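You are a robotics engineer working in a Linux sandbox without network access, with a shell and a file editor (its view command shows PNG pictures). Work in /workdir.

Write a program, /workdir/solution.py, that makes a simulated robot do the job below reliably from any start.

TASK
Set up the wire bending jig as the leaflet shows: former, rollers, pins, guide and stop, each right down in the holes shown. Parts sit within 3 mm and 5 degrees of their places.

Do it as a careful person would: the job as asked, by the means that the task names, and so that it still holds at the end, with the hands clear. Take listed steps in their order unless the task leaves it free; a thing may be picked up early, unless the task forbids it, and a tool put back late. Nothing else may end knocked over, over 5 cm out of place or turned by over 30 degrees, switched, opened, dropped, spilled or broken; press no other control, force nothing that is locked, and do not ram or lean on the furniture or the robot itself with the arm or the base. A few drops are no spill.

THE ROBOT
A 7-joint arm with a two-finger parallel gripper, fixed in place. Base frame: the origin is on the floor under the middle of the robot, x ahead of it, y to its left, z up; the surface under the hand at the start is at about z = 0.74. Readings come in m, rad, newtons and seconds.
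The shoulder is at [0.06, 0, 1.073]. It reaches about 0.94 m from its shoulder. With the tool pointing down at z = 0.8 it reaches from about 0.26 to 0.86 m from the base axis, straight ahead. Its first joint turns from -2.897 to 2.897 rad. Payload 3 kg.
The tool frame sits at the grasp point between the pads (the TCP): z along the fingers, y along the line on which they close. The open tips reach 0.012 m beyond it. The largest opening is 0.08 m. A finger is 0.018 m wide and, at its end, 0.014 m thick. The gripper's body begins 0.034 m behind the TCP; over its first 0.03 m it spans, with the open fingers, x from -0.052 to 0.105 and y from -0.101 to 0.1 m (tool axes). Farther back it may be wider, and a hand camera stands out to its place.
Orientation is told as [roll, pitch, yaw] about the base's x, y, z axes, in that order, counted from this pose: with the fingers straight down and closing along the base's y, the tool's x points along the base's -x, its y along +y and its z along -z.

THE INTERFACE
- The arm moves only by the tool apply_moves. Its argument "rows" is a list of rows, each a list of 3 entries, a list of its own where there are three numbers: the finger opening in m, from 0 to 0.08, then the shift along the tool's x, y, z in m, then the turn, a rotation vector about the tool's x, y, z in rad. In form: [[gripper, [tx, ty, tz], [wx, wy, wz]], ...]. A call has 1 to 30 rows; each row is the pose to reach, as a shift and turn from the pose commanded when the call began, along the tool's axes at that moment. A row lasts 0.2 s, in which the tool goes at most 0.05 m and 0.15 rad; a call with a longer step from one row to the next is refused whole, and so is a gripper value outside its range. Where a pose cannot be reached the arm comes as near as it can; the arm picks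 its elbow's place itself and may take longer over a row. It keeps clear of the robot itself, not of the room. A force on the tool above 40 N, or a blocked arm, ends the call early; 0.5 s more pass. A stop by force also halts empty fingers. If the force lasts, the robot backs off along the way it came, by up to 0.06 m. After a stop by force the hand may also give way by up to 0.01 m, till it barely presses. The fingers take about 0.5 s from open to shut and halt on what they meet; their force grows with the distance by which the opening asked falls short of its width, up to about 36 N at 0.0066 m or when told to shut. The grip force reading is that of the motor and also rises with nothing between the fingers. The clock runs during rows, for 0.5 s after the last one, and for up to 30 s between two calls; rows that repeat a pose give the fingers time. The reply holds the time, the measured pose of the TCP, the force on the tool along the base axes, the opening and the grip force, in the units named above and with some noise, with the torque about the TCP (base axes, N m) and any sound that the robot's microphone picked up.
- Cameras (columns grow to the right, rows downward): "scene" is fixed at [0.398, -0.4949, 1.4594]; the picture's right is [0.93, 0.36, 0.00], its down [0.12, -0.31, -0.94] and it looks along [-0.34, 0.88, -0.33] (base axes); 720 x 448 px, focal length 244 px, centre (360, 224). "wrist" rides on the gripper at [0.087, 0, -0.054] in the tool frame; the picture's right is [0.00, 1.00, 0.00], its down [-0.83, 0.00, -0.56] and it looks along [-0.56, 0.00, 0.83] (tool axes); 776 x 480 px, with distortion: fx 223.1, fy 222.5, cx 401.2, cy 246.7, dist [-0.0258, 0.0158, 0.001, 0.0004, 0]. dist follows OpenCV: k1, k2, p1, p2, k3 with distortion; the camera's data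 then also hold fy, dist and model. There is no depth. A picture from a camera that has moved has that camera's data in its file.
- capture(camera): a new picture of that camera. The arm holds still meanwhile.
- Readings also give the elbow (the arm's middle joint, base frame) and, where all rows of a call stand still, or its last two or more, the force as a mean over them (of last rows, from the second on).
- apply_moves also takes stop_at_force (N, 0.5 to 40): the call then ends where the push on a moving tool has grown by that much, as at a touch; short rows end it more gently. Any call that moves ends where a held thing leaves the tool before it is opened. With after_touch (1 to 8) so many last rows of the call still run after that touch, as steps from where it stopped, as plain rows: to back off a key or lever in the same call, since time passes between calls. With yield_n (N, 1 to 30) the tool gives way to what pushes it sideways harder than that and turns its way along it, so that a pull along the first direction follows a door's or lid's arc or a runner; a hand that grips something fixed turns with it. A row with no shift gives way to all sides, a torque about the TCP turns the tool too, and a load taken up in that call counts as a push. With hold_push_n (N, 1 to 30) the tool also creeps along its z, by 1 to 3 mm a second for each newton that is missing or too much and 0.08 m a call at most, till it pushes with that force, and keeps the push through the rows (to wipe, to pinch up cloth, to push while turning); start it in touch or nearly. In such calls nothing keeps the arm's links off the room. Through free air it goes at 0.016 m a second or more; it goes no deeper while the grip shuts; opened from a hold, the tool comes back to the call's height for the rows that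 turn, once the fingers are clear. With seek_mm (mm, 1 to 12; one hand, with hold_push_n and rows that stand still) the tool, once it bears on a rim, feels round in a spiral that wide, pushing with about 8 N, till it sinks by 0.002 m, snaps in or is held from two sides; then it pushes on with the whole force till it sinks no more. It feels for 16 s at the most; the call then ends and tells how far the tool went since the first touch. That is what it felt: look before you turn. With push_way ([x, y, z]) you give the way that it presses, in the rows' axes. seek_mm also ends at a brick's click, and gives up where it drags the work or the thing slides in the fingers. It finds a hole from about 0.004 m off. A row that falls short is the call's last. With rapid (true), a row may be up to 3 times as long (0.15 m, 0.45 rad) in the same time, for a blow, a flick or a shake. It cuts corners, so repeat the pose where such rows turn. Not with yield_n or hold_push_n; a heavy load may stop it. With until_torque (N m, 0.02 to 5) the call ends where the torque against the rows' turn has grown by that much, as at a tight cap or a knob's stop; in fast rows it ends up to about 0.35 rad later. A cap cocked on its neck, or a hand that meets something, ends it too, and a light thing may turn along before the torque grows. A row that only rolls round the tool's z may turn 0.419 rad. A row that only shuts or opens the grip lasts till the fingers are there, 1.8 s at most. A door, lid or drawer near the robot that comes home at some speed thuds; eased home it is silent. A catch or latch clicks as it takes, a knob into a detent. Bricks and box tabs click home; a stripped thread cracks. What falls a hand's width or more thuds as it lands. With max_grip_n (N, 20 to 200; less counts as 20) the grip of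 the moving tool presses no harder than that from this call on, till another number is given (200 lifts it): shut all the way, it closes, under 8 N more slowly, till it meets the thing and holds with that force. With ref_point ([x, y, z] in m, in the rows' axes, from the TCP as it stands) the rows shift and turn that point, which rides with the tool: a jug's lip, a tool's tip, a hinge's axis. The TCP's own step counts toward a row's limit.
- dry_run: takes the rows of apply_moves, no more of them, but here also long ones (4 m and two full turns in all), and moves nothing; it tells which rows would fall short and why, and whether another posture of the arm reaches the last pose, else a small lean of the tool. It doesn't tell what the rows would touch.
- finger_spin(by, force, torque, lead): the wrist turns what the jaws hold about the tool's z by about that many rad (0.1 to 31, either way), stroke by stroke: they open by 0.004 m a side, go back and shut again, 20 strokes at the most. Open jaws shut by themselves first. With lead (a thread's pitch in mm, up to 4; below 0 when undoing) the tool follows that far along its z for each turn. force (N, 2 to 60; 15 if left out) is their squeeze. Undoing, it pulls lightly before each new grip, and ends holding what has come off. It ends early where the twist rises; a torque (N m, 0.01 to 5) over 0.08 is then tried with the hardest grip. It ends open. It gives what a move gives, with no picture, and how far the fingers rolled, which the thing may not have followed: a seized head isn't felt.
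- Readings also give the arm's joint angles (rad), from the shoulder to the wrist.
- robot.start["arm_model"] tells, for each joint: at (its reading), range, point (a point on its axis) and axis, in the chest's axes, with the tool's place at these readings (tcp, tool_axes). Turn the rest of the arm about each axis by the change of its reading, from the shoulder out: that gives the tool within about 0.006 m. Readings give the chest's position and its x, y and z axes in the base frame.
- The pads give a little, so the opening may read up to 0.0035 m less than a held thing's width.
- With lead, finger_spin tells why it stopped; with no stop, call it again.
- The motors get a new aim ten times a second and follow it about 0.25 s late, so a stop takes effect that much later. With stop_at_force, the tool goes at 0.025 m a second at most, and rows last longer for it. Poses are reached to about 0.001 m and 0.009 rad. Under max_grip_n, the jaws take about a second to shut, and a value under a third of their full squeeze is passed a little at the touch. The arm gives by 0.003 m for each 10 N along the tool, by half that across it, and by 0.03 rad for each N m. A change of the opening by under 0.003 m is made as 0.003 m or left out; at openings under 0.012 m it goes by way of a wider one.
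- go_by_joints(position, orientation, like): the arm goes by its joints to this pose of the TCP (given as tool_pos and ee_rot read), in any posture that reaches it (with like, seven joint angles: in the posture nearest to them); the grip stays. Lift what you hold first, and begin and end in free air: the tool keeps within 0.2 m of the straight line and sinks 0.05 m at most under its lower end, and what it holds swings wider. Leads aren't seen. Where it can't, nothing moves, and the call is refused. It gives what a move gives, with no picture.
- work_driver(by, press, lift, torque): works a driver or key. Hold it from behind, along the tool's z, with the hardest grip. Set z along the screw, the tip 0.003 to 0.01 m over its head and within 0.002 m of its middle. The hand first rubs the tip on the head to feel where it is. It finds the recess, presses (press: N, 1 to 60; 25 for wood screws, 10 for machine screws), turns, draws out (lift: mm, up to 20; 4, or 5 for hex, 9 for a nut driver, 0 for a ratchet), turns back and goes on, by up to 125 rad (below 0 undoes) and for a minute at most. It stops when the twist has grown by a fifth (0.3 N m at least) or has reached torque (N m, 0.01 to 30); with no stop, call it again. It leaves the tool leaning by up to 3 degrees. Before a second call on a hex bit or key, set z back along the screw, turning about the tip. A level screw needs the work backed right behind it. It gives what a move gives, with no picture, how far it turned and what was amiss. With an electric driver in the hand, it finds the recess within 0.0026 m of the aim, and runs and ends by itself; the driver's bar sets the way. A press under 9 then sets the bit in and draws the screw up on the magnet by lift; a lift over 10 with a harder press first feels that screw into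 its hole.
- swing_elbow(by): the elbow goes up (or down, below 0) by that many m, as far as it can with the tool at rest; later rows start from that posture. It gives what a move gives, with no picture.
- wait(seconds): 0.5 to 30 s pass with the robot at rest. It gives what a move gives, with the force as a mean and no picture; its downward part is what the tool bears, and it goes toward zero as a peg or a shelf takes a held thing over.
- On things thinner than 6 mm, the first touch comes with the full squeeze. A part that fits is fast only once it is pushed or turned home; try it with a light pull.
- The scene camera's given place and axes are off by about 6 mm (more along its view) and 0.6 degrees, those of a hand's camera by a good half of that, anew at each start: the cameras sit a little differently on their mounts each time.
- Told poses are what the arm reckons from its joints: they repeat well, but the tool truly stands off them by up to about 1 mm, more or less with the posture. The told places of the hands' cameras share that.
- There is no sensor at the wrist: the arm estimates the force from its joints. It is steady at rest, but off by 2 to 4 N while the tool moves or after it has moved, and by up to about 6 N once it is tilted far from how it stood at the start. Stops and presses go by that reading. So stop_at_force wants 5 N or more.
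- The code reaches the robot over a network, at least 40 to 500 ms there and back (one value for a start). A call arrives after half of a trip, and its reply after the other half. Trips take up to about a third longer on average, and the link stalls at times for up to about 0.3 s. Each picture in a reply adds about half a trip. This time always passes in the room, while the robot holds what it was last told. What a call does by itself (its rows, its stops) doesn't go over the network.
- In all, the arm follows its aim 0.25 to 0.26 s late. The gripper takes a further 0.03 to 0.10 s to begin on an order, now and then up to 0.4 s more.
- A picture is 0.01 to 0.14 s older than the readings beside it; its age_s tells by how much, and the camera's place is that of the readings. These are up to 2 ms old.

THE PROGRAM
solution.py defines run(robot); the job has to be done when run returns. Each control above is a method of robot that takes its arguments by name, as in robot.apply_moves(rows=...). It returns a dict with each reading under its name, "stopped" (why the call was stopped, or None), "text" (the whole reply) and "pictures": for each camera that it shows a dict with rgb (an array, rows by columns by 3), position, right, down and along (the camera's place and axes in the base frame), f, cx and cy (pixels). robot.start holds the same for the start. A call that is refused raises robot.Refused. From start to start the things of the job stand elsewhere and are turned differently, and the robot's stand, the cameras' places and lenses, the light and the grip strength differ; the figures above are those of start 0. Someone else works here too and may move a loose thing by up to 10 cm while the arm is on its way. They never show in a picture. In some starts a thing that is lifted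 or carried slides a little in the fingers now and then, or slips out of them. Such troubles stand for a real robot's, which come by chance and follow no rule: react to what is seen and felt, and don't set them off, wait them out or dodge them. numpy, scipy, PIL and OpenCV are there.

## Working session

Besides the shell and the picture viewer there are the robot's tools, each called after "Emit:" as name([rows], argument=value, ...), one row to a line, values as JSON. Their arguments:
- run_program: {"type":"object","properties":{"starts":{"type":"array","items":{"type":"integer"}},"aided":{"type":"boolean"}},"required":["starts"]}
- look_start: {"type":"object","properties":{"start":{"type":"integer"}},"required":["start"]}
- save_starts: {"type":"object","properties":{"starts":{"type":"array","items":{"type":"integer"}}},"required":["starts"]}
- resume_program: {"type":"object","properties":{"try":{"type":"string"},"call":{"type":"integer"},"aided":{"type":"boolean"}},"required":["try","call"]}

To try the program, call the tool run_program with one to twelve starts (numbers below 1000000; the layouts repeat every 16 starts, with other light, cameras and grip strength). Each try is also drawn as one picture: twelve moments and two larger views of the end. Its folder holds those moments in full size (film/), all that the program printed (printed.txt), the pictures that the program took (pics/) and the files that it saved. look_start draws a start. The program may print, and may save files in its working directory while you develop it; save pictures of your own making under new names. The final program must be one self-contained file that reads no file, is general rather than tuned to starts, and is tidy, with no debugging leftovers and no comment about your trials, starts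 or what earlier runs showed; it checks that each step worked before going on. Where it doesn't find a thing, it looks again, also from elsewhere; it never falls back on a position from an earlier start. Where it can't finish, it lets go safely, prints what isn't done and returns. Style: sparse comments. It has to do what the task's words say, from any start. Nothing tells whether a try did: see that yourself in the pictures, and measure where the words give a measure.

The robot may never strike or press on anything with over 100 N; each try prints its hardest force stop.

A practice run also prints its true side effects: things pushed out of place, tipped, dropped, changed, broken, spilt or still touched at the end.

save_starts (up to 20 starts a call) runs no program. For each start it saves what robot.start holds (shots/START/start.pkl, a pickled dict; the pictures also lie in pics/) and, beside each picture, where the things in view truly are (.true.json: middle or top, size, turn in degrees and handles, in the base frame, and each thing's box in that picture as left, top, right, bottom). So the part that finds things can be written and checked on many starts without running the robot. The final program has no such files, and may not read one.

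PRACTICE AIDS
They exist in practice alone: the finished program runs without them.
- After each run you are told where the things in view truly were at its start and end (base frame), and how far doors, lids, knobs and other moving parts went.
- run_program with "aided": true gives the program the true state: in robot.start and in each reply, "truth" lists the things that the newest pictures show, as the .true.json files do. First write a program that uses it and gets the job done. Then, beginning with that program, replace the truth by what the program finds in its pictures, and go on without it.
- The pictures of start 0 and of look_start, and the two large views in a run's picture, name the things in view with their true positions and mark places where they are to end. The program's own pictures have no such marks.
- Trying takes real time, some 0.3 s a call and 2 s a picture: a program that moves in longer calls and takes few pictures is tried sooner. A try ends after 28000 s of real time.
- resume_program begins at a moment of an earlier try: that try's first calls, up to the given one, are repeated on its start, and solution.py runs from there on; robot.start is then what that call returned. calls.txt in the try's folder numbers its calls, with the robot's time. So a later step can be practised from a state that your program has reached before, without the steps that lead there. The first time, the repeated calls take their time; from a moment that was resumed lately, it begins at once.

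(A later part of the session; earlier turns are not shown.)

```bash
cd /workdir; ls; ls dev dev/src; cat dev/build.sh; cat dev/src/10_head.py dev/src/20_view.py
```

```text
dev
pics
runs
shots
solution.py
start0
v
dev:
base.py
build.sh
cache_16.pkl
cache_17.pkl
cache_18.pkl
cache_19.pkl
cache_20.pkl
cache_21.pkl
cache_22.pkl
cache_23.pkl
cache_24.pkl
cache_25.pkl
cache_26.pkl
cache_27.pkl
cache_28.pkl
cache_29.pkl
cache_30.pkl
cache_31.pkl
cam0.py
data.py
dims.py
handgrid.py
mos.py
poses.pkl
r1.py
r2.py
r3.py
run_collect.py
sol.py
src
t1.py
t10.py
t11.py
t12.py
t13.py
t14.py
t15.py
t16.py
t17.py
t2.py
t3.py
t4.py
t4.txt
t5.py
t6.py
t7.py
t8.py
t9.py
t_cal.py

dev/src:
10_head.py
20_view.py
30_plate.py
40_parts.py
45_fit.py
50_scene.py
60_arm.py
70_plan.py
#!/bin/bash
# usage: build.sh [extra run file]
cd /workdir
cat dev/src/*.py > dev/sol.py
if [ -n "$1" ]; then cat dev/sol.py "$@" > solution.py; else cp dev/sol.py solution.py; fi
"""Sets up the wire bending jig: former, rollers, pins, guide and stop."""
import functools
import itertools
import math

import cv2
import numpy as np
from scipy import ndimage
from scipy.optimize import least_squares
from scipy.spatial import cKDTree
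from scipy.spatial.transform import Rotation

MM = 0.001
UP = np.array([0.0, 0.0, 1.0])
TOOL_DOWN = np.diag([-1.0, 1.0, -1.0])
AMPLE = 12 * MM


class Retry(Exception):
    """A step did not work out, but the job can go on after a new look."""


# ---------------------------------------------------------------- geometry

def rot(vector):
    return Rotation.from_rotvec(vector).as_matrix()


def rotvec(matrix):
    return Rotation.from_matrix(matrix).as_rotvec()


def rot_x(angle):
    return rot([angle, 0, 0])


def rot_y(angle):
    return rot([0, angle, 0])


def rot_z(angle):
    return rot([0, 0, angle])


def pose(turn=None, place=None):
    out = np.eye(4)
    if turn is not None:
        out[:3, :3] = turn
    if place is not None:
        out[:3, 3] = place
    return out


def inverse(T):
    return pose(T[:3, :3].T, -T[:3, :3].T @ T[:3, 3])


def moved(T, points):
    return np.asarray(points) @ T[:3, :3].T + T[:3, 3]


def shifted(T, by):
    return pose(T[:3, :3], T[:3, 3] + by)


def between(A, B, share):
    turn = rot(share * rotvec(B[:3, :3] @ A[:3, :3].T))
    return pose(turn @ A[:3, :3], A[:3, 3] + share * (B[:3, 3] - A[:3, 3]))


def apart(A, B):
    return np.linalg.norm(A[:3, 3] - B[:3, 3]), np.linalg.norm(rotvec(A[:3, :3].T @ B[:3, :3]))


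def unit(vector):
    return vector / np.maximum(np.linalg.norm(vector, axis=-1, keepdims=True), 1e-12)


def turn_onto(a, b):
    axis = np.cross(a, b)
    if np.linalg.norm(axis) < 1e-9:
        return np.eye(3) if a @ b > 0 else rot(math.pi * unit(np.cross(a, [0.6, 0.8, 0.01])))
    return rot(unit(axis) * math.atan2(np.linalg.norm(axis), a @ b))


def tilt_of(T):
    return math.acos(np.clip(T[2, 2], -1, 1))


def disc(radius):
    size = 2 * int(radius) + 1
    return cv2.getStructuringElement(cv2.MORPH_ELLIPSE, (size, size))


class Box:
    """A box about a frame's origin. spare is the room that it wants round itself when it moves."""

    def __init__(self, frame, half, spare=0.0):
        self.frame, self.half, self.spare = frame, np.array(half, float), spare

    @property
    def top(self):
        return self.frame[2, 3] + np.abs(self.frame[2, :3]) @ self.half

    def placed(self, T):
        return Box(T @ self.frame, self.half, self.spare)

    def cuts(self, origin, points, grow=0.0):
        """Whether the lines from origin to the points pass through the box."""
        back = inverse(self.frame)
        start = moved(back, origin)
        way = moved(back, points) - start
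        way = np.where(np.abs(way) < 1e-12, 1e-12, way)
        a, b = (-self.half - grow - start) / way, (self.half + grow - start) / way
        enter, leave = np.minimum(a, b).max(-1), np.maximum(a, b).min(-1)
        return (enter < leave) & (leave > 0) & (enter < 1)

    def holds(self, points, grow=0.0):
        return (np.abs(moved(inverse(self.frame), points)) <= self.half + grow).all(-1)

    def lies_under(self, points, grow=0.0):
        return (np.abs(moved(inverse(self.frame), points)) <= self.half + grow)[..., :2].all(-1)


def box_between(low, high, frame=None, spare=0.0):
    low, high = np.array(low, float), np.array(high, float)
    return Box((np.eye(4) if frame is None else frame) @ pose(None, (low + high) / 2), (high - low) / 2, spare)


def box_mm(low, high, spare, frame=None):
    return box_between(np.array(low) * MM, np.array(high) * MM, frame, spare * MM)


def box_gaps(relative, half, other_half):
    """Gaps between pairs of boxes by their separating axes; relative is the other's frame in the first's."""
    R, t = relative[:, :3, :3], relative[:, :3, 3]
    A = np.abs(R)
    faces = np.abs(t) - half - np.einsum("nij,nj->ni", A, other_half)
    other_faces = np.abs(np.einsum("nij,ni->nj", R, t)) - other_half - np.einsum("nij,ni->nj", A, half)
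    b, c = [1, 2, 0], [2, 0, 1]
    edges = (np.abs(t[:, c, None] * R[:, b] - t[:, b, None] * R[:, c])
             - half[:, b, None] * A[:, c] - half[:, c, None] * A[:, b]
             - other_half[:, None, b] * A[:, :, c] - other_half[:, None, c] * A[:, :, b])
    edges = np.where(A < 0.999, edges / np.sqrt(np.maximum(1 - R ** 2, 1e-6)), -1)
    return np.max([faces.max(1), other_faces.max(1), edges.max((1, 2))], 0)


def slack(frames, boxes, obstacles):
    """For each frame, the room that the boxes on it have beyond their spare, up to AMPLE."""
    frames = np.reshape(frames, (-1, 4, 4))
    least = np.full(len(frames), AMPLE)
    if not (len(frames) and obstacles):
        return least
    backs = np.array([inverse(box.frame) for box in obstacles])
    halves = np.array([box.half for box in obstacles])
    for box in boxes:
        placed = frames @ box.frame
        middles = np.einsum("oij,nj->noi", backs[:, :3], placed[:, :, 3])
        away = np.linalg.norm(np.maximum(np.abs(middles) - halves, 0), axis=-1)
        k, near = np.nonzero(away < np.linalg.norm(box.half) + box.spare + AMPLE)
        if len(k):
            gaps = box_gaps(backs[near] @ placed[k], halves[near], np.tile(box.half, (len(k), 1)))
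            np.minimum.at(least, k, gaps - box.spare)
    return least


def finger_boxes(opening):
    half = opening / 2 / MM
    right = [box_mm([-9, half, -6], [9, half + 14.5, 12], 1.5),
             box_mm([-10, -3.5, -23], [10, 3.5, 0], 2, pose(rot_x(0.62), np.array([0, half + 11.5, -5]) * MM)),
             box_mm([-10.5, half + 13, -36], [10.5, half + 28, -23], 2.5)]
    return right + [box.placed(pose(rot_z(math.pi))) for box in right]


PALM = [box_mm([-20, -102, -62], [20, 102, -34], 4), box_mm([-30, -102, -115], [30, 102, -62], 4)]
HAND_BODY = PALM + [box_mm([-53, -17, -84], [-20, 17, -45], 4),
                    box_mm([-14, -15, -26], [14, 15, 1], 5, pose(rot_y(-0.597), np.array([84, 0, -54]) * MM)),
                    box_mm([30, -7, -100], [80, 7, -68], 5),
                    box_mm([-44, -92, -160], [44, 44, -112], 6),
                    box_mm([-50, -50, -290], [50, 50, -160], 8)]


# ---------------------------------------------------------------- cameras

MATERIALS = ["unseen", "other", "orange", "brass", "green", "blue", "red", "wood", "bench", "paper"]


def sample(image, uv):
    """Values of the image at pixel positions of any array shape."""
    flat = np.asarray(uv, np.float32).reshape(-1, 2)
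    count = len(flat)
    grid = np.zeros((max(1, math.ceil(count / 1024)) * 1024, 2), np.float32)
    grid[:count] = np.clip(flat, -50, 5000)
    out = cv2.remap(image, grid.reshape(-1, 1024, 2), None, cv2.INTER_LINEAR, borderMode=cv2.BORDER_REPLICATE)
    return out.reshape((-1,) + image.shape[2:])[:count].reshape(np.shape(uv)[:-1] + image.shape[2:])


def chroma(colour):
    return np.log((colour[..., ::2] + 4) / (colour[..., 1:2] + 4))


def ramp(value, zero, one):
    return np.clip((value - zero) / (one - zero), 0, 1)


class Mount:
    """The hand camera: its told place on the tool, how far it truly sits off that, its colour cast."""

    def __init__(self, told):
        self.told = told
        self.grey = np.zeros(2, np.float32)
        self.bench = np.zeros(2, np.float32)
        self.error = np.zeros(6)
        self.doubt = 6 * MM
        self.masks = {}

    def offset(self):
        return pose(rot(self.error[3:]), self.error[:3])

    def settle(self, error):
        self.error, self.doubt, self.masks = error, 1.2 * MM, {}


def camera_frame(picture):
    u, _, vt = np.linalg.svd(np.array([picture["right"], picture["down"], picture["along"]], float).T)
    return pose(u @ vt, picture["position"])


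class View:
    def __init__(self, picture, mount, opening):
        self.rgb = np.ascontiguousarray(picture["rgb"][..., :3])
        self.image = self.rgb.astype(np.float32)
        self.told = camera_frame(picture)
        self.mount, self.opening = mount, opening
        self.tool = self.told @ inverse(mount.told)
        self.focal = np.array([picture["f"], picture.get("fy", picture["f"])], float)
        self.centre = np.array([picture["cx"], picture["cy"]], float)
        self.dist = np.array(picture.get("dist", np.zeros(5)), float)
        self.nudge = np.eye(4)
        self.colours = self.classed = None

    @property
    def frame(self):
        return self.told @ self.mount.offset() @ self.nudge

    def project(self, points, frame=None):
        local = moved(inverse(self.frame if frame is None else frame), points)
        depth = np.maximum(local[..., 2], 1e-3)
        x, y = np.clip(local[..., 0] / depth, -3, 3), np.clip(local[..., 1] / depth, -3, 3)
        k1, k2, p1, p2, k3 = self.dist
        r = x * x + y * y
        gain = 1 + r * (k1 + r * (k2 + r * k3))
        u = x * gain + 2 * p1 * x * y + p2 * (r + 2 * x * x)
        v = y * gain + p1 * (r + 2 * y * y) + 2 * p2 * x * y
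        return np.stack([u, v], -1) * self.focal + self.centre

    def rays(self, uv):
        matrix = np.array([[self.focal[0], 0, self.centre[0]], [0, self.focal[1], self.centre[1]], [0, 0, 1]])
        flat = cv2.undistortPoints(np.asarray(uv, float).reshape(-1, 1, 2), matrix, self.dist)[:, 0]
        return unit(np.column_stack([flat, np.ones(len(flat))])) @ self.frame[:3, :3].T

    def onto_level(self, uv, height):
        eye, rays = self.frame[:3, 3], self.rays(uv)
        return eye + rays * ((height - eye[2]) / np.minimum(rays[:, 2], -1e-3))[:, None]

    @property
    def free(self):
        """Pixels that the hand does not cover."""
        key = round(self.opening / (2 * MM))
        if key not in self.mount.masks:
            rows, columns = self.rgb.shape[:2]
            uv = np.stack(np.meshgrid(np.arange(0, columns, 2) + 0.5, np.arange(0, rows, 2) + 0.5), -1)
            eye = self.frame[:3, 3]
            ends = eye + 0.3 * self.rays(uv)
            covered = np.zeros(len(ends), bool)
            for box in finger_boxes(self.opening) + PALM:
                covered |= box.placed(self.tool).cuts(eye, ends, self.mount.doubt + MM)
            free = cv2.resize((~covered).reshape(uv.shape[:2]).astype(np.uint8), (columns, rows),
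                              interpolation=cv2.INTER_NEAREST)
            free[:3], free[-3:], free[:, :3], free[:, -3:] = 0, 0, 0, 0
            self.mount.masks[key] = free
        return self.mount.masks[key]

    def colour(self, name):
        """How much each pixel looks like that material, from 0 to 1."""
        if self.colours is None:
            smooth = cv2.GaussianBlur(self.image, (0, 0), 0.8)
            red, blue = np.moveaxis(chroma(smooth) - self.mount.grey, -1, 0)
            off_red, off_blue = red - self.mount.bench[0], blue - self.mount.bench[1]
            hue = -blue / np.maximum(red, 0.05)
            shade = ramp(smooth[..., 1], 100, 50)
            found = {
                "orange": ramp(red - 0.06 * shade, 0.46, 0.6) * ramp(hue, 0.45, 0.65) * ramp(hue, 2.4, 1.9),
                "brass": ramp(blue + 0.14 * shade, -0.44, -0.68) * ramp(hue, 1.75, 2.35) * ramp(red, 0.02, 0.14),
                "green": ramp(red, -0.12, -0.36) * ramp(blue, -0.1, -0.3),
                "blue": ramp(blue - red, 0.2, 0.55) * ramp(blue, -0.02, 0.12),
                "red": ramp(red, 0.45, 0.68) * ramp(hue, 0.65, 0.45),
                "wood": ramp(off_red, 0.05, 0.11) * ramp(red, 0.56, 0.46) * ramp(hue, 2.3, 1.7) * ramp(hue, 0.3, 0.45),
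                "bench": (ramp(np.abs(off_red), 0.085, 0.055) * ramp(off_blue, 0.13, 0.08)
                          * ramp(off_blue + 0.12 * shade, -0.36, -0.24)),
                "paper": ramp(np.hypot(red - 0.05, blue + 0.04), 0.15, 0.09),
            }
            self.colours = {key: (255 * value).astype(np.uint8) for key, value in found.items()}
        return self.colours[name]

    @property
    def labels(self):
        """Each pixel's material as its number in MATERIALS."""
        if self.classed is None:
            levels = np.array([np.full_like(self.free, 110)] + [self.colour(name) for name in MATERIALS[2:]])
            self.classed = (levels.argmax(0) + 1).astype(np.uint8) * self.free
        return self.classed

    def lookup(self, image, uv):
        rows, columns = image.shape[:2]
        return image[np.clip(np.rint(uv[..., 1]), 0, rows - 1).astype(int),
                     np.clip(np.rint(uv[..., 0]), 0, columns - 1).astype(int)]

    def shows(self, points):
        return self.lookup(self.free, self.project(points)) > 0
```

```bash
cd /workdir; cat dev/src/30_plate.py dev/src/40_parts.py dev/src/45_fit.py
```

```text
# ---------------------------------------------------------------- the plate

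PITCH = 25 * MM
HOLE_RADIUS = 5 * MM
PLATE_THICKNESS = 20.5 * MM
BENCH_GUESS = 0.74
HOLES = np.array([[(column - 4) * PITCH, (2 - row) * PITCH, 0] for column in range(9) for row in range(5)])
PAINTED_BOW = np.array([[-93, 6, 0], [-93, -6, 0], [-90, 14, 0], [-90, -14, 0], [-62, 34, 0], [-62, -34, 0],
                        [-83, 25, 0], [-83, -25, 0], [-38, 34, 0], [-38, -34, 0]]) * MM


def level_grid(low, high, step, height):
    xs, ys = np.arange(low[0], high[0], step), np.arange(low[1], high[1], step)
    return np.stack(np.meshgrid(xs, ys, [height], indexing="ij"), -1)[:, :, 0]


def dark_spots(view, height):
    """Hole-sized dark spots on the level at that height."""
    eye = view.frame[:3, 3]
    step = 1.25 * MM
    grid = level_grid(eye[:2] - 0.55, eye[:2] + 0.55, step, height)
    uv = view.project(grid)
    grey = np.log(sample(view.image, uv).mean(-1) + 8)
    seen = cv2.erode(view.lookup(view.free, uv), disc(6))
    smooth = cv2.GaussianBlur(grey, (0, 0), 1.2)
    depth = (cv2.morphologyEx(smooth, cv2.MORPH_CLOSE, disc(6)) - smooth) * seen
    depth = cv2.GaussianBlur(depth, (0, 0), 1.5)
    peaks = (depth == cv2.dilate(depth, disc(7))) & (depth > 0.15)
    return grid[peaks]


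def find_plate(view):
    """The plate's frame as this one picture shows it, and how many holes bear it out."""
    height = BENCH_GUESS + PLATE_THICKNESS
    spots = dark_spots(view, height)[:, :2]
    gaps = np.linalg.norm(spots[:, None] - spots[None], axis=-1)
    near = np.abs(gaps - PITCH) < 3.5 * MM
    best, most = None, 0
    for seed in np.argsort(-near.sum(1))[:40]:
        if near[seed].sum() < 3:
            break
        ways = spots[near[seed]] - spots[seed]
        yaw = np.angle(np.exp(4j * np.arctan2(ways[:, 1], ways[:, 0])).sum()) / 4
        affine = np.vstack([PITCH * rot_z(yaw)[:2, :2].T, spots[seed]])
        for reach in (1.5, 2.5, 4.5, 8.5):
            cells = (spots - affine[2]) @ np.linalg.pinv(affine[:2])
            whole = np.rint(cells)
            good = (np.abs(cells - whole).max(1) < 0.16) & (np.abs(cells).max(1) < reach)
            design = np.column_stack([whole[good], np.ones(good.sum())])
            if np.linalg.matrix_rank(design) == 3:
                affine = np.linalg.lstsq(design, spots[good], rcond=None)[0]
        if np.abs(np.linalg.svd(affine[:2])[1] / PITCH - 1).max() > 0.15:
            continue
        for long_axis, half in enumerate(([4, 2], [2, 4])):
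            for middle in np.ndindex(9, 9):
                middle = np.array(middle) - 4
                count = (np.abs(whole[good] - middle) <= half).all(1).sum()
                if count > most:
                    way = affine[long_axis]
                    most = count
                    best = pose(rot_z(math.atan2(way[1], way[0])), [*(middle @ affine[:2] + affine[2]), height])
    return best, most


def measure_holes(view, plate, coarse=False):
    """Which holes show clearly in the view, and the pixels of their middles."""
    centres = moved(plate, HOLES)
    angles = np.arange(24) * math.pi / 12
    ways = np.column_stack([np.cos(angles), np.sin(angles), 0 * angles])
    grey = view.image.mean(-1)
    if coarse:
        span = np.arange(-16, 17) * 0.5 * MM
        shifts = np.stack(np.meshgrid(span, span, [0.0]), -1).reshape(-1, 3)
        rings = [np.log(sample(grey, view.project(centres[:, None, None] + shifts[:, None] + r * ways[::3])) + 8)
                 for r in (3 * MM, 7.5 * MM)]
        contrast = np.minimum(rings[1] - rings[0], 0.6).mean(-1) * view.shows(centres)[:, None]
        centres = centres + shifts[contrast.sum(0).argmax()]
    radii = np.arange(2, 8.1, 0.25) * MM
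    for _ in range(3):
        profile = sample(grey, view.project(centres[:, None, None] + ways[:, None] * radii[:, None]))
        slope = ndimage.gaussian_filter1d(profile, 2, axis=-1, order=1, mode="nearest")
        weight = np.maximum(slope - 0.5 * slope.max(-1, keepdims=True), 0) + 1e-9
        edge = (weight * radii).sum(-1) / weight.sum(-1)
        outside, inside = profile[..., -3:].mean(-1), profile[..., :3].mean(-1)
        level = np.median(outside, -1, keepdims=True)
        usable = (outside > 1.2 * inside + 2) & (np.abs(profile.max(-1) / (level + 1) - 1) < 0.3)
        design = np.column_stack([ways[:, :2], np.ones(len(ways))])
        trust = usable + 1e-6
        for _ in range(4):
            normal = np.einsum("ha,ai,aj->hij", trust, design, design)
            fit = np.linalg.solve(normal, np.einsum("ha,ai,ha->hi", trust, design, edge)[..., None])[..., 0]
            miss = edge - fit @ design.T
            trust = usable / (1 + (miss / (0.3 * MM)) ** 2) + 1e-6
        centres = centres + np.column_stack([np.clip(fit[:, :2], -2 * MM, 2 * MM), np.zeros(len(fit))])
    clear = ((usable & (np.abs(miss) < 0.5 * MM)).sum(1) >= 17) & (np.abs(fit[:, 2] - HOLE_RADIUS) < 0.9 * MM)
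    clear &= view.shows(centres[:, None] + 7 * MM * ways[::3]).all(1)
    return np.flatnonzero(clear), view.project(centres[clear])


def calibrate(views, plate, mount):
    """Fits the camera's mounting error and the plate's frame to the holes seen from several sides."""
    def frame_of(values):
        return pose(rot_z(values[3]), values[:3])

    def misses(values):
        offset = pose(rot(values[7:10]), values[4:7])
        holes = moved(frame_of(values), HOLES)
        out = [values[4:7] / (4 * MM), values[7:10] / 0.008, values[10:] / slack]
        for view, (which, uv), nudge in zip(views, seen, values[10:].reshape(-1, 6)):
            frame = view.told @ offset @ pose(rot(nudge[3:]), nudge[:3])
            out.append((view.project(holes[which], frame) - uv).ravel() / 0.25)
        return np.concatenate(out)

    slack = np.tile([0.25 * MM] * 3 + [0.001] * 3, len(views))
    values = np.concatenate([plate[:3, 3], [math.atan2(plate[1, 0], plate[0, 0])], mount.error, 0 * slack])
    for coarse in (True, False):
        seen = [measure_holes(view, plate, coarse) for view in views]
        if sum(len(which) >= 12 for which, _ in seen) < 3:
            raise Retry("too few of the plate's holes are in view")
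        fit = least_squares(misses, values, loss="linear" if coarse else "soft_l1", f_scale=2, x_scale=MM)
        values, plate = fit.x, frame_of(fit.x)
        mount.settle(values[4:10])
    if np.median(np.abs(fit.fun)) > 2:
        raise Retry("the pictures of the plate do not agree")
    paint = [0.0, 0.0]
    for view in views:
        for k, frame in enumerate((plate, plate @ pose(rot_z(math.pi)))):
            points = moved(frame, PAINTED_BOW)[:, None] + np.array([[0, 0, 0], [4, 4, 0], [-4, -4, 0]]) * MM
            grey = np.log(sample(view.image, view.project(points)).mean(-1) + 8)
            paint[k] += ((grey[:, 0] - grey[:, 1:].max(1)) * view.shows(points).all(1)).clip(0, 0.5).sum()
    return plate if paint[0] >= paint[1] else plate @ pose(rot_z(math.pi))


def learn_colours(views, plate, mount):
    """Takes the plate as grey, and what mostly lies round it as the bench's colour."""
    def median(points):
        return np.median(np.concatenate([chroma(sample(view.image, view.project(points)))[view.shows(points)]
                                         for view in views]), 0)

    around = level_grid([-0.15, -0.15], [0.15, 0.1], 5 * MM, -PLATE_THICKNESS).reshape(-1, 3)
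    around = around[(np.abs(around[:, 0]) > 0.135) | (np.abs(around[:, 1]) > 0.09)]
    mount.grey = median(moved(plate, HOLES + [PITCH / 2, PITCH / 2, 0]))
    mount.bench = median(moved(plate, around)) - mount.grey


# ---------------------------------------------------------------- the parts

PEG_LENGTH = 13.5 * MM
PEG_RADIUS = 4.4 * MM


def circle(radius, x=0.0, sides=32):
    angles = np.arange(sides) * 2 * math.pi / sides
    return np.column_stack([x + radius * np.cos(angles), radius * np.sin(angles)])


def oblong(x0, x1, half):
    return np.array([[x0, -half], [x1, -half], [x1, half], [x0, half]], float)


class Piece:
    """A convex outline (mm) drawn out between two heights over the part's underside."""

    def __init__(self, outline, bottom, top, colour):
        self.outline, self.bottom, self.top, self.colour = outline * MM, bottom * MM, top * MM, colour
        self.corners = np.vstack([np.column_stack([self.outline, np.full(len(outline), z)])
                                  for z in (self.bottom, self.top)])
        edges = np.roll(self.outline, -1, 0) - self.outline
        self.normals = unit(edges[:, ::-1] * [1, -1])
        self.offsets = (self.normals * self.outline).sum(1)

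    def distance(self, points):
        side = (points[..., :2] @ self.normals.T - self.offsets).max(-1)
        return np.maximum(side, np.maximum(self.bottom - points[..., 2], points[..., 2] - self.top))

    def boxes(self):
        """Boxes that together enclose the piece."""
        low, high = self.outline.min(0), self.outline.max(0)
        if np.ptp(self.offsets) > 0.1 * MM:
            return [box_between([*low, self.bottom], [*high, self.top], spare=2 * MM)]
        radius = self.offsets[0]
        return [box_between([-radius, -0.58 * radius, self.bottom], [radius, 0.58 * radius, self.top],
                            pose(rot_z(k * math.pi / 3), [*(low + high) / 2, 0]), 2 * MM) for k in range(3)]

    def skin(self, step):
        ring = np.vstack([a + np.outer(np.linspace(0, 1, math.ceil(np.linalg.norm(b - a) / step), False), b - a)
                          for a, b in zip(self.outline, np.roll(self.outline, -1, 0))])
        flat = level_grid(self.outline.min(0), self.outline.max(0), step, 0).reshape(-1, 3)
        flat = flat[(flat[:, :2] @ self.normals.T < self.offsets).all(1)]
        heights = np.linspace(self.bottom, self.top, math.ceil((self.top - self.bottom) / step) + 1)
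        return np.vstack([np.column_stack([ring, np.full(len(ring), z)]) for z in heights]
                         + [flat + self.bottom * UP, flat + self.top * UP])


class Kind:
    def __init__(self, name, colour, pieces, pegs, symmetry, places):
        self.name, self.colour, self.symmetry = name, colour, symmetry
        self.pegs = np.array([[x * MM, 0, 0] for x in pegs])
        self.pieces = pieces + [Piece(circle(PEG_RADIUS / MM, x, 12), -PEG_LENGTH / MM, 0, "steel") for x in pegs]
        self.places = [pose(rot_z(math.radians(turn)), [u * MM, v * MM, 0]) for u, v, turn in places]
        self.painted = np.vstack([piece.corners for piece in pieces if piece.colour == colour])
        self.corners = np.vstack([piece.corners for piece in self.pieces])
        self.middle = (self.painted.min(0) + self.painted.max(0)) / 2
        self.radius = np.linalg.norm(self.painted - self.middle, axis=1).max()
        self.top = self.corners[:, 2].max()
        self.boxes = [box for piece in self.pieces for box in piece.boxes()]
        self.skin = np.vstack([piece.skin(3.5 * MM) for piece in self.pieces])

    def distance(self, points):
        return np.min([piece.distance(points) for piece in self.pieces], 0)

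    def alike(self, T, step=15):
        """The poses in which the part looks the same."""
        angles = {"round": range(0, 360, step), "twofold": (0, 180), "none": (0,)}[self.symmetry]
        return [T @ pose(rot_z(math.radians(angle))) for angle in angles]

    def nearest_alike(self, T, near):
        if self.symmetry == "round":
            return pose(turn_onto(near[:3, 2], T[:3, 2]) @ near[:3, :3], T[:3, 3])
        return min(self.alike(T), key=lambda option: apart(option, near)[1])


BOW = np.array([[-30.5, 0], [-29.8, -7.5], [-28, -14.5], [-25.2, -21], [-21.7, -26.3], [-18, -30.3], [-15, -31.9],
                [-12, -32.3], [21.8, -32.3]])

# Places: along the plate, across it (mm from its middle hole) and the turn, as the leaflet's top view shows them.
FORMER = Kind("former", "orange", [Piece(np.vstack([BOW, BOW[:0:-1] * [1, -1]]), 0.4, 12.6, "orange"),
                                   Piece(circle(10.8), 12.6, 34, "black")], (-12.5, 12.5), "none", [(-62.5, 0, 0)])
ROLLER = Kind("roller", "brass", [Piece(circle(15.3), 0.2, 14.4, "brass"), Piece(circle(7.85), 14.4, 34.2, "brass")],
              (0,), "round", [(-25, 50, 0), (-25, -50, 0)])
PIN = Kind("pin", "green", [Piece(circle(7.3), -0.3, 34.3, "green")], (0,), "round", [(25, 25, 0), (25, -25, 0)])
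GUIDE = Kind("guide", "blue", [Piece(oblong(-21.7, 21.7, 9.6), -0.4, 4, "blue"),
                               Piece(oblong(-21.7, -3.2, 9.6), 4, 28.8, "blue"),
                               Piece(oblong(3.2, 21.7, 9.6), 4, 28.8, "blue")],
             (-12.5, 12.5), "twofold", [(75, 37.5, 90)])
STOP = Kind("stop", "red", [Piece(oblong(-21.7, 21.7, 9.6), 0, 28.8, "red")],
            (-12.5, 12.5), "twofold", [(100, -37.5, 90)])
KINDS = [FORMER, ROLLER, PIN, GUIDE, STOP]


# ---------------------------------------------------------------- fitting a part to pictures

def outlines(kind, T, view):
    """Each piece's outline in the picture as (piece, points, pixels), the farthest piece first."""
    eye = moved(inverse(T), view.frame[:3, 3])[2]
    out = []
    for piece in sorted(kind.pieces, key=lambda piece: -max(piece.bottom - eye, eye - piece.top, 0)):
        points = moved(T, piece.corners)
        uv = view.project(points)
        hull = cv2.convexHull(uv.astype(np.float32), returnPoints=False)[:, 0]
        out.append((piece, points[hull], uv[hull]))
    return out


def depth_inside(polygon, uv):
    normals = unit((np.roll(polygon, -1, 0) - polygon)[:, ::-1] * [1, -1])
    return ((normals * polygon).sum(1) - uv @ normals.T).min(-1)


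def unhidden(view, points, blockers):
    seen = view.shows(points)
    eye = view.frame[:3, 3]
    for box in blockers:
        seen &= ~box.cuts(eye, points + 1.5 * MM * unit(eye - points), -0.3 * MM)
    return seen


def contour(kind, T, view, blockers, spacing=2.0):
    """Points on the edge of the part's coloured area, their pixels and outward normals."""
    shapes = outlines(kind, T, view)
    found = []
    for k, (piece, points, uv) in enumerate(shapes):
        if piece.colour == "steel" or len(uv) < 3:
            continue
        edges = np.roll(uv, -1, 0) - uv
        lengths = np.linalg.norm(edges, axis=1) + 1e-9
        ends = np.cumsum(lengths)
        at = np.arange(spacing / 2, ends[-1], spacing)
        side = np.searchsorted(ends, at)
        share = (1 - (ends[side] - at) / lengths[side])[:, None]
        spots = points[side] + share * (np.roll(points, -1, 0) - points)[side]
        pixels = view.project(spots)
        normals = unit(edges[side, ::-1] * [1, -1])
        own = piece.colour == kind.colour
        keep = np.ones(len(spots), bool)
        for j, (other, _, polygon) in enumerate(shapes):
            if j == k or len(polygon) < 3:
                continue
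            if own and (other.colour == kind.colour or j > k):
                keep &= depth_inside(polygon, pixels + 3 * normals) < -0.5
                keep &= depth_inside(polygon, pixels) < -0.5
            elif not own and other.colour == kind.colour:
                keep &= (depth_inside(polygon, pixels + 3 * normals) > 1) & (j < k)
        found.append((spots[keep], pixels[keep], normals[keep] * (1 if own else -1)))
    if not found:
        return np.zeros((0, 3)), np.zeros((0, 2)), np.zeros((0, 2))
    spots, pixels, normals = (np.vstack(column) for column in zip(*found))
    keep = unhidden(view, spots, blockers)
    return spots[keep], pixels[keep], normals[keep]


def find_edges(kind, view, pixels, normals, reach):
    """How far along each normal the colour's edge truly lies (pixels), and how clear it is."""
    steps = np.arange(-2 * (reach + 4), 2 * (reach + 4) + 1) / 2
    lines = pixels[:, None] + normals[:, None] * steps[:, None]
    known = view.lookup(view.free, lines) > 0
    level = sample(view.colour(kind.colour), lines) / 255.0
    fall = -ndimage.correlate1d(level, np.sign(np.arange(-6, 7)) / 6, axis=1, mode="nearest")
    fall *= ndimage.minimum_filter1d(known, 9, axis=1) & (np.abs(steps) <= reach)
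    best = (fall * (1 - 0.3 * (steps / reach) ** 2)).argmax(1)
    clear = ramp(fall[np.arange(len(best)), best], 0.25, 0.6)
    if reach > 3:
        return steps[best], clear
    slope = ndimage.gaussian_filter1d(sample(view.image, lines), 1.2, axis=1, order=1, mode="nearest")
    slope = np.linalg.norm(slope, axis=-1)
    at = steps[best]
    for width in (1.5, 1.2):
        weight = slope ** 3 * np.exp(-0.5 * ((steps - at[:, None]) / width) ** 2) + 1e-9
        at = (weight * steps).sum(1) / weight.sum(1)
    return at, clear * ramp(np.abs(at - steps[best]), 2.5, 1.5)


def refine(kind, T, views, blockers, reaches=(8, 5, 3, 3), prior=None):
    """Moves the part until its outline lies on the pictures' edges.

    prior is (pose, weights): a pose to stay near and a 6 x 6 matrix that weighs its shift and turn.
    Gives the pose and the share of the outline that found its edge."""
    agree = 0.0
    for reach in reaches:
        centre = moved(T, kind.middle)
        rows, misses, weights = [], [], []
        for view in views:
            spots, pixels, normals = contour(kind, T, view, blockers)
            if len(spots):
                miss, clear = find_edges(kind, view, pixels, normals, reach)
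                nudged = view.project(spots[:, None] + np.eye(3) * 1e-4) - pixels[:, None]
                pull = (nudged * normals[:, None]).sum(-1) / 1e-4
                rows.append(np.hstack([pull, np.cross(spots - centre, pull)]))
                misses.append(miss)
                weights.append(clear)
        if not rows:
            return T, 0.0
        rows, misses, weights = np.vstack(rows), np.concatenate(misses), np.concatenate(weights)
        stiff, pulled = np.diag([1e5] * 3 + [30.0] * 3), np.zeros(6)
        if prior is not None:
            near = kind.nearest_alike(prior[0], T)
            gap = np.concatenate([moved(near, kind.middle) - centre, rotvec(near[:3, :3] @ T[:3, :3].T)])
            stiff, pulled = stiff + prior[1], prior[1] @ gap
        step = np.zeros(6)
        for scale in (reach, reach / 2, max(0.4, reach / 6), max(0.4, reach / 6)):
            trust = weights / (1 + ((misses - rows @ step) / scale) ** 2)
            step = np.linalg.solve((rows.T * trust) @ rows + stiff, (rows.T * trust) @ misses + pulled)
        turn = rot(step[3:])
        T = pose(turn @ T[:3, :3], centre + step[:3] + turn @ (T[:3, 3] - centre))
        agree = np.mean((weights > 0.3) & (np.abs(misses - rows @ step) < 1.0))
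    return T, agree


def overlap(kind, T, view, blockers):
    """Pixel counts: foreseen in the part's colour, of those truly so, and of that colour just outside."""
    shapes = outlines(kind, T, view)
    corners = np.vstack([uv for _, _, uv in shapes])
    low = np.maximum(corners.min(0) - 8, 0).astype(int)
    high = np.minimum(corners.max(0) + 9, view.rgb.shape[1::-1]).astype(int)
    if (high - low < 3).any():
        return np.zeros(3)
    window = np.s_[low[1]:high[1], low[0]:high[0]]
    own = np.zeros(high[::-1] - low[::-1], np.uint8)
    for piece, _, uv in shapes:
        cv2.fillConvexPoly(own, np.rint((uv - low) * 16).astype(np.int32), int(piece.colour == kind.colour), shift=4)
    known = view.free[window] > 0
    for other in KINDS:
        if other is not kind and {other, kind} != {FORMER, STOP}:
            known &= cv2.dilate(view.colour(other.colour)[window], disc(1)) < 160
    if blockers:
        points = moved(T, kind.skin)
        hidden = np.zeros_like(own)
        for u, v in view.project(points[~unhidden(view, points, blockers)]) - low:
            cv2.circle(hidden, (int(u), int(v)), 3, 1, -1)
    colour = view.colour(kind.colour)[window] / 255.0
    if blockers:
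        known &= (hidden == 0) | (colour > 0.5)
    inside = known & (cv2.erode(own, disc(1)) > 0)
    outside = known & (cv2.dilate(own, disc(6)) > 0) & (cv2.dilate(own, disc(1)) == 0)
    return np.array([inside.sum(), colour[inside].sum(), colour[outside].sum()])


def match(kind, T, views, blockers):
    """How well the part's foreseen area and the area of its colour agree, from 0 to 1."""
    foreseen, found, spilt = np.sum([overlap(kind, T, view, blockers) for view in views], 0)
    return found / (foreseen + spilt + 20)


def peg_evidence(kind, T, views, blockers):
    """Above 0 where something stands out at the pegs' places, below 0 where nothing does."""
    total = 0.0
    for view in views:
        bodies = [(piece, uv) for piece, _, uv in outlines(kind, T, view) if piece.colour != "steel" and len(uv) > 2]
        eye = view.frame[:3, 3]
        behind = moved(inverse(T), eye)[2] > 0
        for peg in kind.pegs:
            axis = moved(T, peg - np.outer([3, 5, 7, 9], UP) * MM)
            across = unit(np.cross(T[:3, 2], axis - eye))
            points = axis[:, None] + across[:, None] * np.array([-7, -6, -3, -1.5, 0, 1.5, 3, 6, 7])[:, None] * MM
            uv = view.project(points)
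            seen = unhidden(view, points, blockers).all(1)
            for _, polygon in bodies if behind else []:
                seen &= (depth_inside(polygon, uv) < -1).all(1)
            colour = np.log(sample(view.image, uv) + 10)
            flanks = np.stack([colour[:, :2].mean(1), colour[:, -2:].mean(1)], 1)
            change = colour[:, 2:-2, None] - flanks[:, None]
            shading = change.mean(-1, keepdims=True)
            contrast = (np.abs(shading[..., 0]) + 4 * np.abs(change - shading).max(-1)).min(-1).mean(-1)
            total += (np.minimum(contrast, 0.7) - 0.3)[seen].sum()
    return total / (4 * len(kind.pegs) * len(views))


def trial_turns(kind):
    if kind.symmetry == "round":
        heights = np.linspace(1, -1, 300)
        return np.array([rot_z(2.39996 * k) @ rot_y(math.acos(z)) for k, z in enumerate(heights)])
    return np.concatenate([Rotation.random(5000, random_state=0).as_matrix(),
                           [rot_z(math.radians(a)) @ rot_x(b * math.pi / 2) for a in range(0, 360, 10) for b in (0, 1)]])


def first_guesses(kind, centre, views, count):
    """Poses whose extent in sixteen directions of each picture fits the coloured patch at that place."""
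    angles = np.arange(16) * math.pi / 8
    ways = np.column_stack([np.cos(angles), np.sin(angles)])
    pulls, extents = [], []
    for view in views:
        pixel = view.project(centre)
        slope = (view.project(centre + np.eye(3) * MM) - pixel) / MM
        size = np.linalg.norm(slope, 2)
        rows, columns = np.nonzero((view.colour(kind.colour) > 128) & (view.free > 0))
        spots = np.column_stack([columns, rows])
        spots = spots[np.linalg.norm(spots - pixel, axis=1) < size * (kind.radius + 10 * MM)]
        if len(spots) < 12:
            continue
        patch = np.zeros(np.ptp(spots, axis=0) + 1, np.uint8)
        index = tuple((spots - spots.min(0)).T)
        patch[index] = 1
        groups = cv2.connectedComponents(cv2.dilate(patch, disc(2)))[1][index]
        closeness = np.exp(-(np.linalg.norm(spots - pixel, axis=1) / (0.6 * size * kind.radius)) ** 2)
        spots = spots[groups == np.bincount(groups, closeness).argmax()]
        reach = (spots - pixel) @ ways.T
        whole = view.lookup(view.free, spots[reach.argmax(0)] + 3 * ways) > 0
        pulls.append((ways @ slope.T)[whole] / size)
        extents.append((reach.max(0) + 0.5)[whole] / size)
    if not pulls:
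        return []
    pulls, extents = np.vstack(pulls), np.concatenate(extents)
    turns = trial_turns(kind)
    corners = (kind.painted - kind.middle).astype(np.float32)
    gaps = np.vstack([extents - ((pulls @ some).astype(np.float32) @ corners.T).max(-1)
                      for some in np.array_split(turns, 20)])
    shifts = gaps @ pulls @ np.linalg.inv(pulls.T @ pulls + 0.02 * np.eye(3))
    cost = np.abs(gaps - shifts @ pulls.T).mean(1)
    guesses = []
    for k in np.argsort(cost)[:400]:
        T = pose(turns[k], centre + shifts[k] - turns[k] @ kind.middle)
        if all(apart(kind.nearest_alike(T, other), other)[1] > 0.5 for other in guesses):
            guesses.append(T)
            if len(guesses) == count:
                break
    return guesses


def upended(kind, T):
    return T @ pose(None, kind.middle) @ pose(rot_x(math.pi)) @ pose(None, -kind.middle)


def locate(kind, centre, views, blockers, scene, hints=(), count=8):
    """The part's likeliest pose near that place, and how well the pictures and the floor bear it out."""
    def rate(T, agree):
        points = moved(T, kind.skin)
        gap = points[:, 2] - scene.floor(points)
        sunk = max(-gap[kind.skin[:, 2] >= 0].min(), scene.level - points[:, 2].min()) - 2.5 * MM
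        afloat = gap.min() - 3 * MM
        buried = max([box.holds(points, -2 * MM).mean() for box in scene.leaflets] + [0])
        fit = match(kind, T, views, blockers) - 25 * max(sunk, afloat, 0) - 2 * buried - 0.8 * max(0.45 - agree, 0)
        return fit + 0.15 * peg_evidence(kind, T, views, blockers), fit, T

    rough = [refine(kind, T, views, blockers, (8, 5, 4))[0]
             for T in list(hints) + first_guesses(kind, centre, views, count)]
    rough += [upended(kind, T) for T in rough if kind is not ROLLER]
    ranked = sorted((rate(T, 1) for T in rough), key=lambda entry: -entry[0])
    fine = [rate(*refine(kind, T, views, blockers, (4, 3, 3, 3))) for _, _, T in ranked[:3]]
    if not fine:
        return None, 0.0
    _, fit, T = max(fine, key=lambda entry: entry[0])
    return T, fit
```

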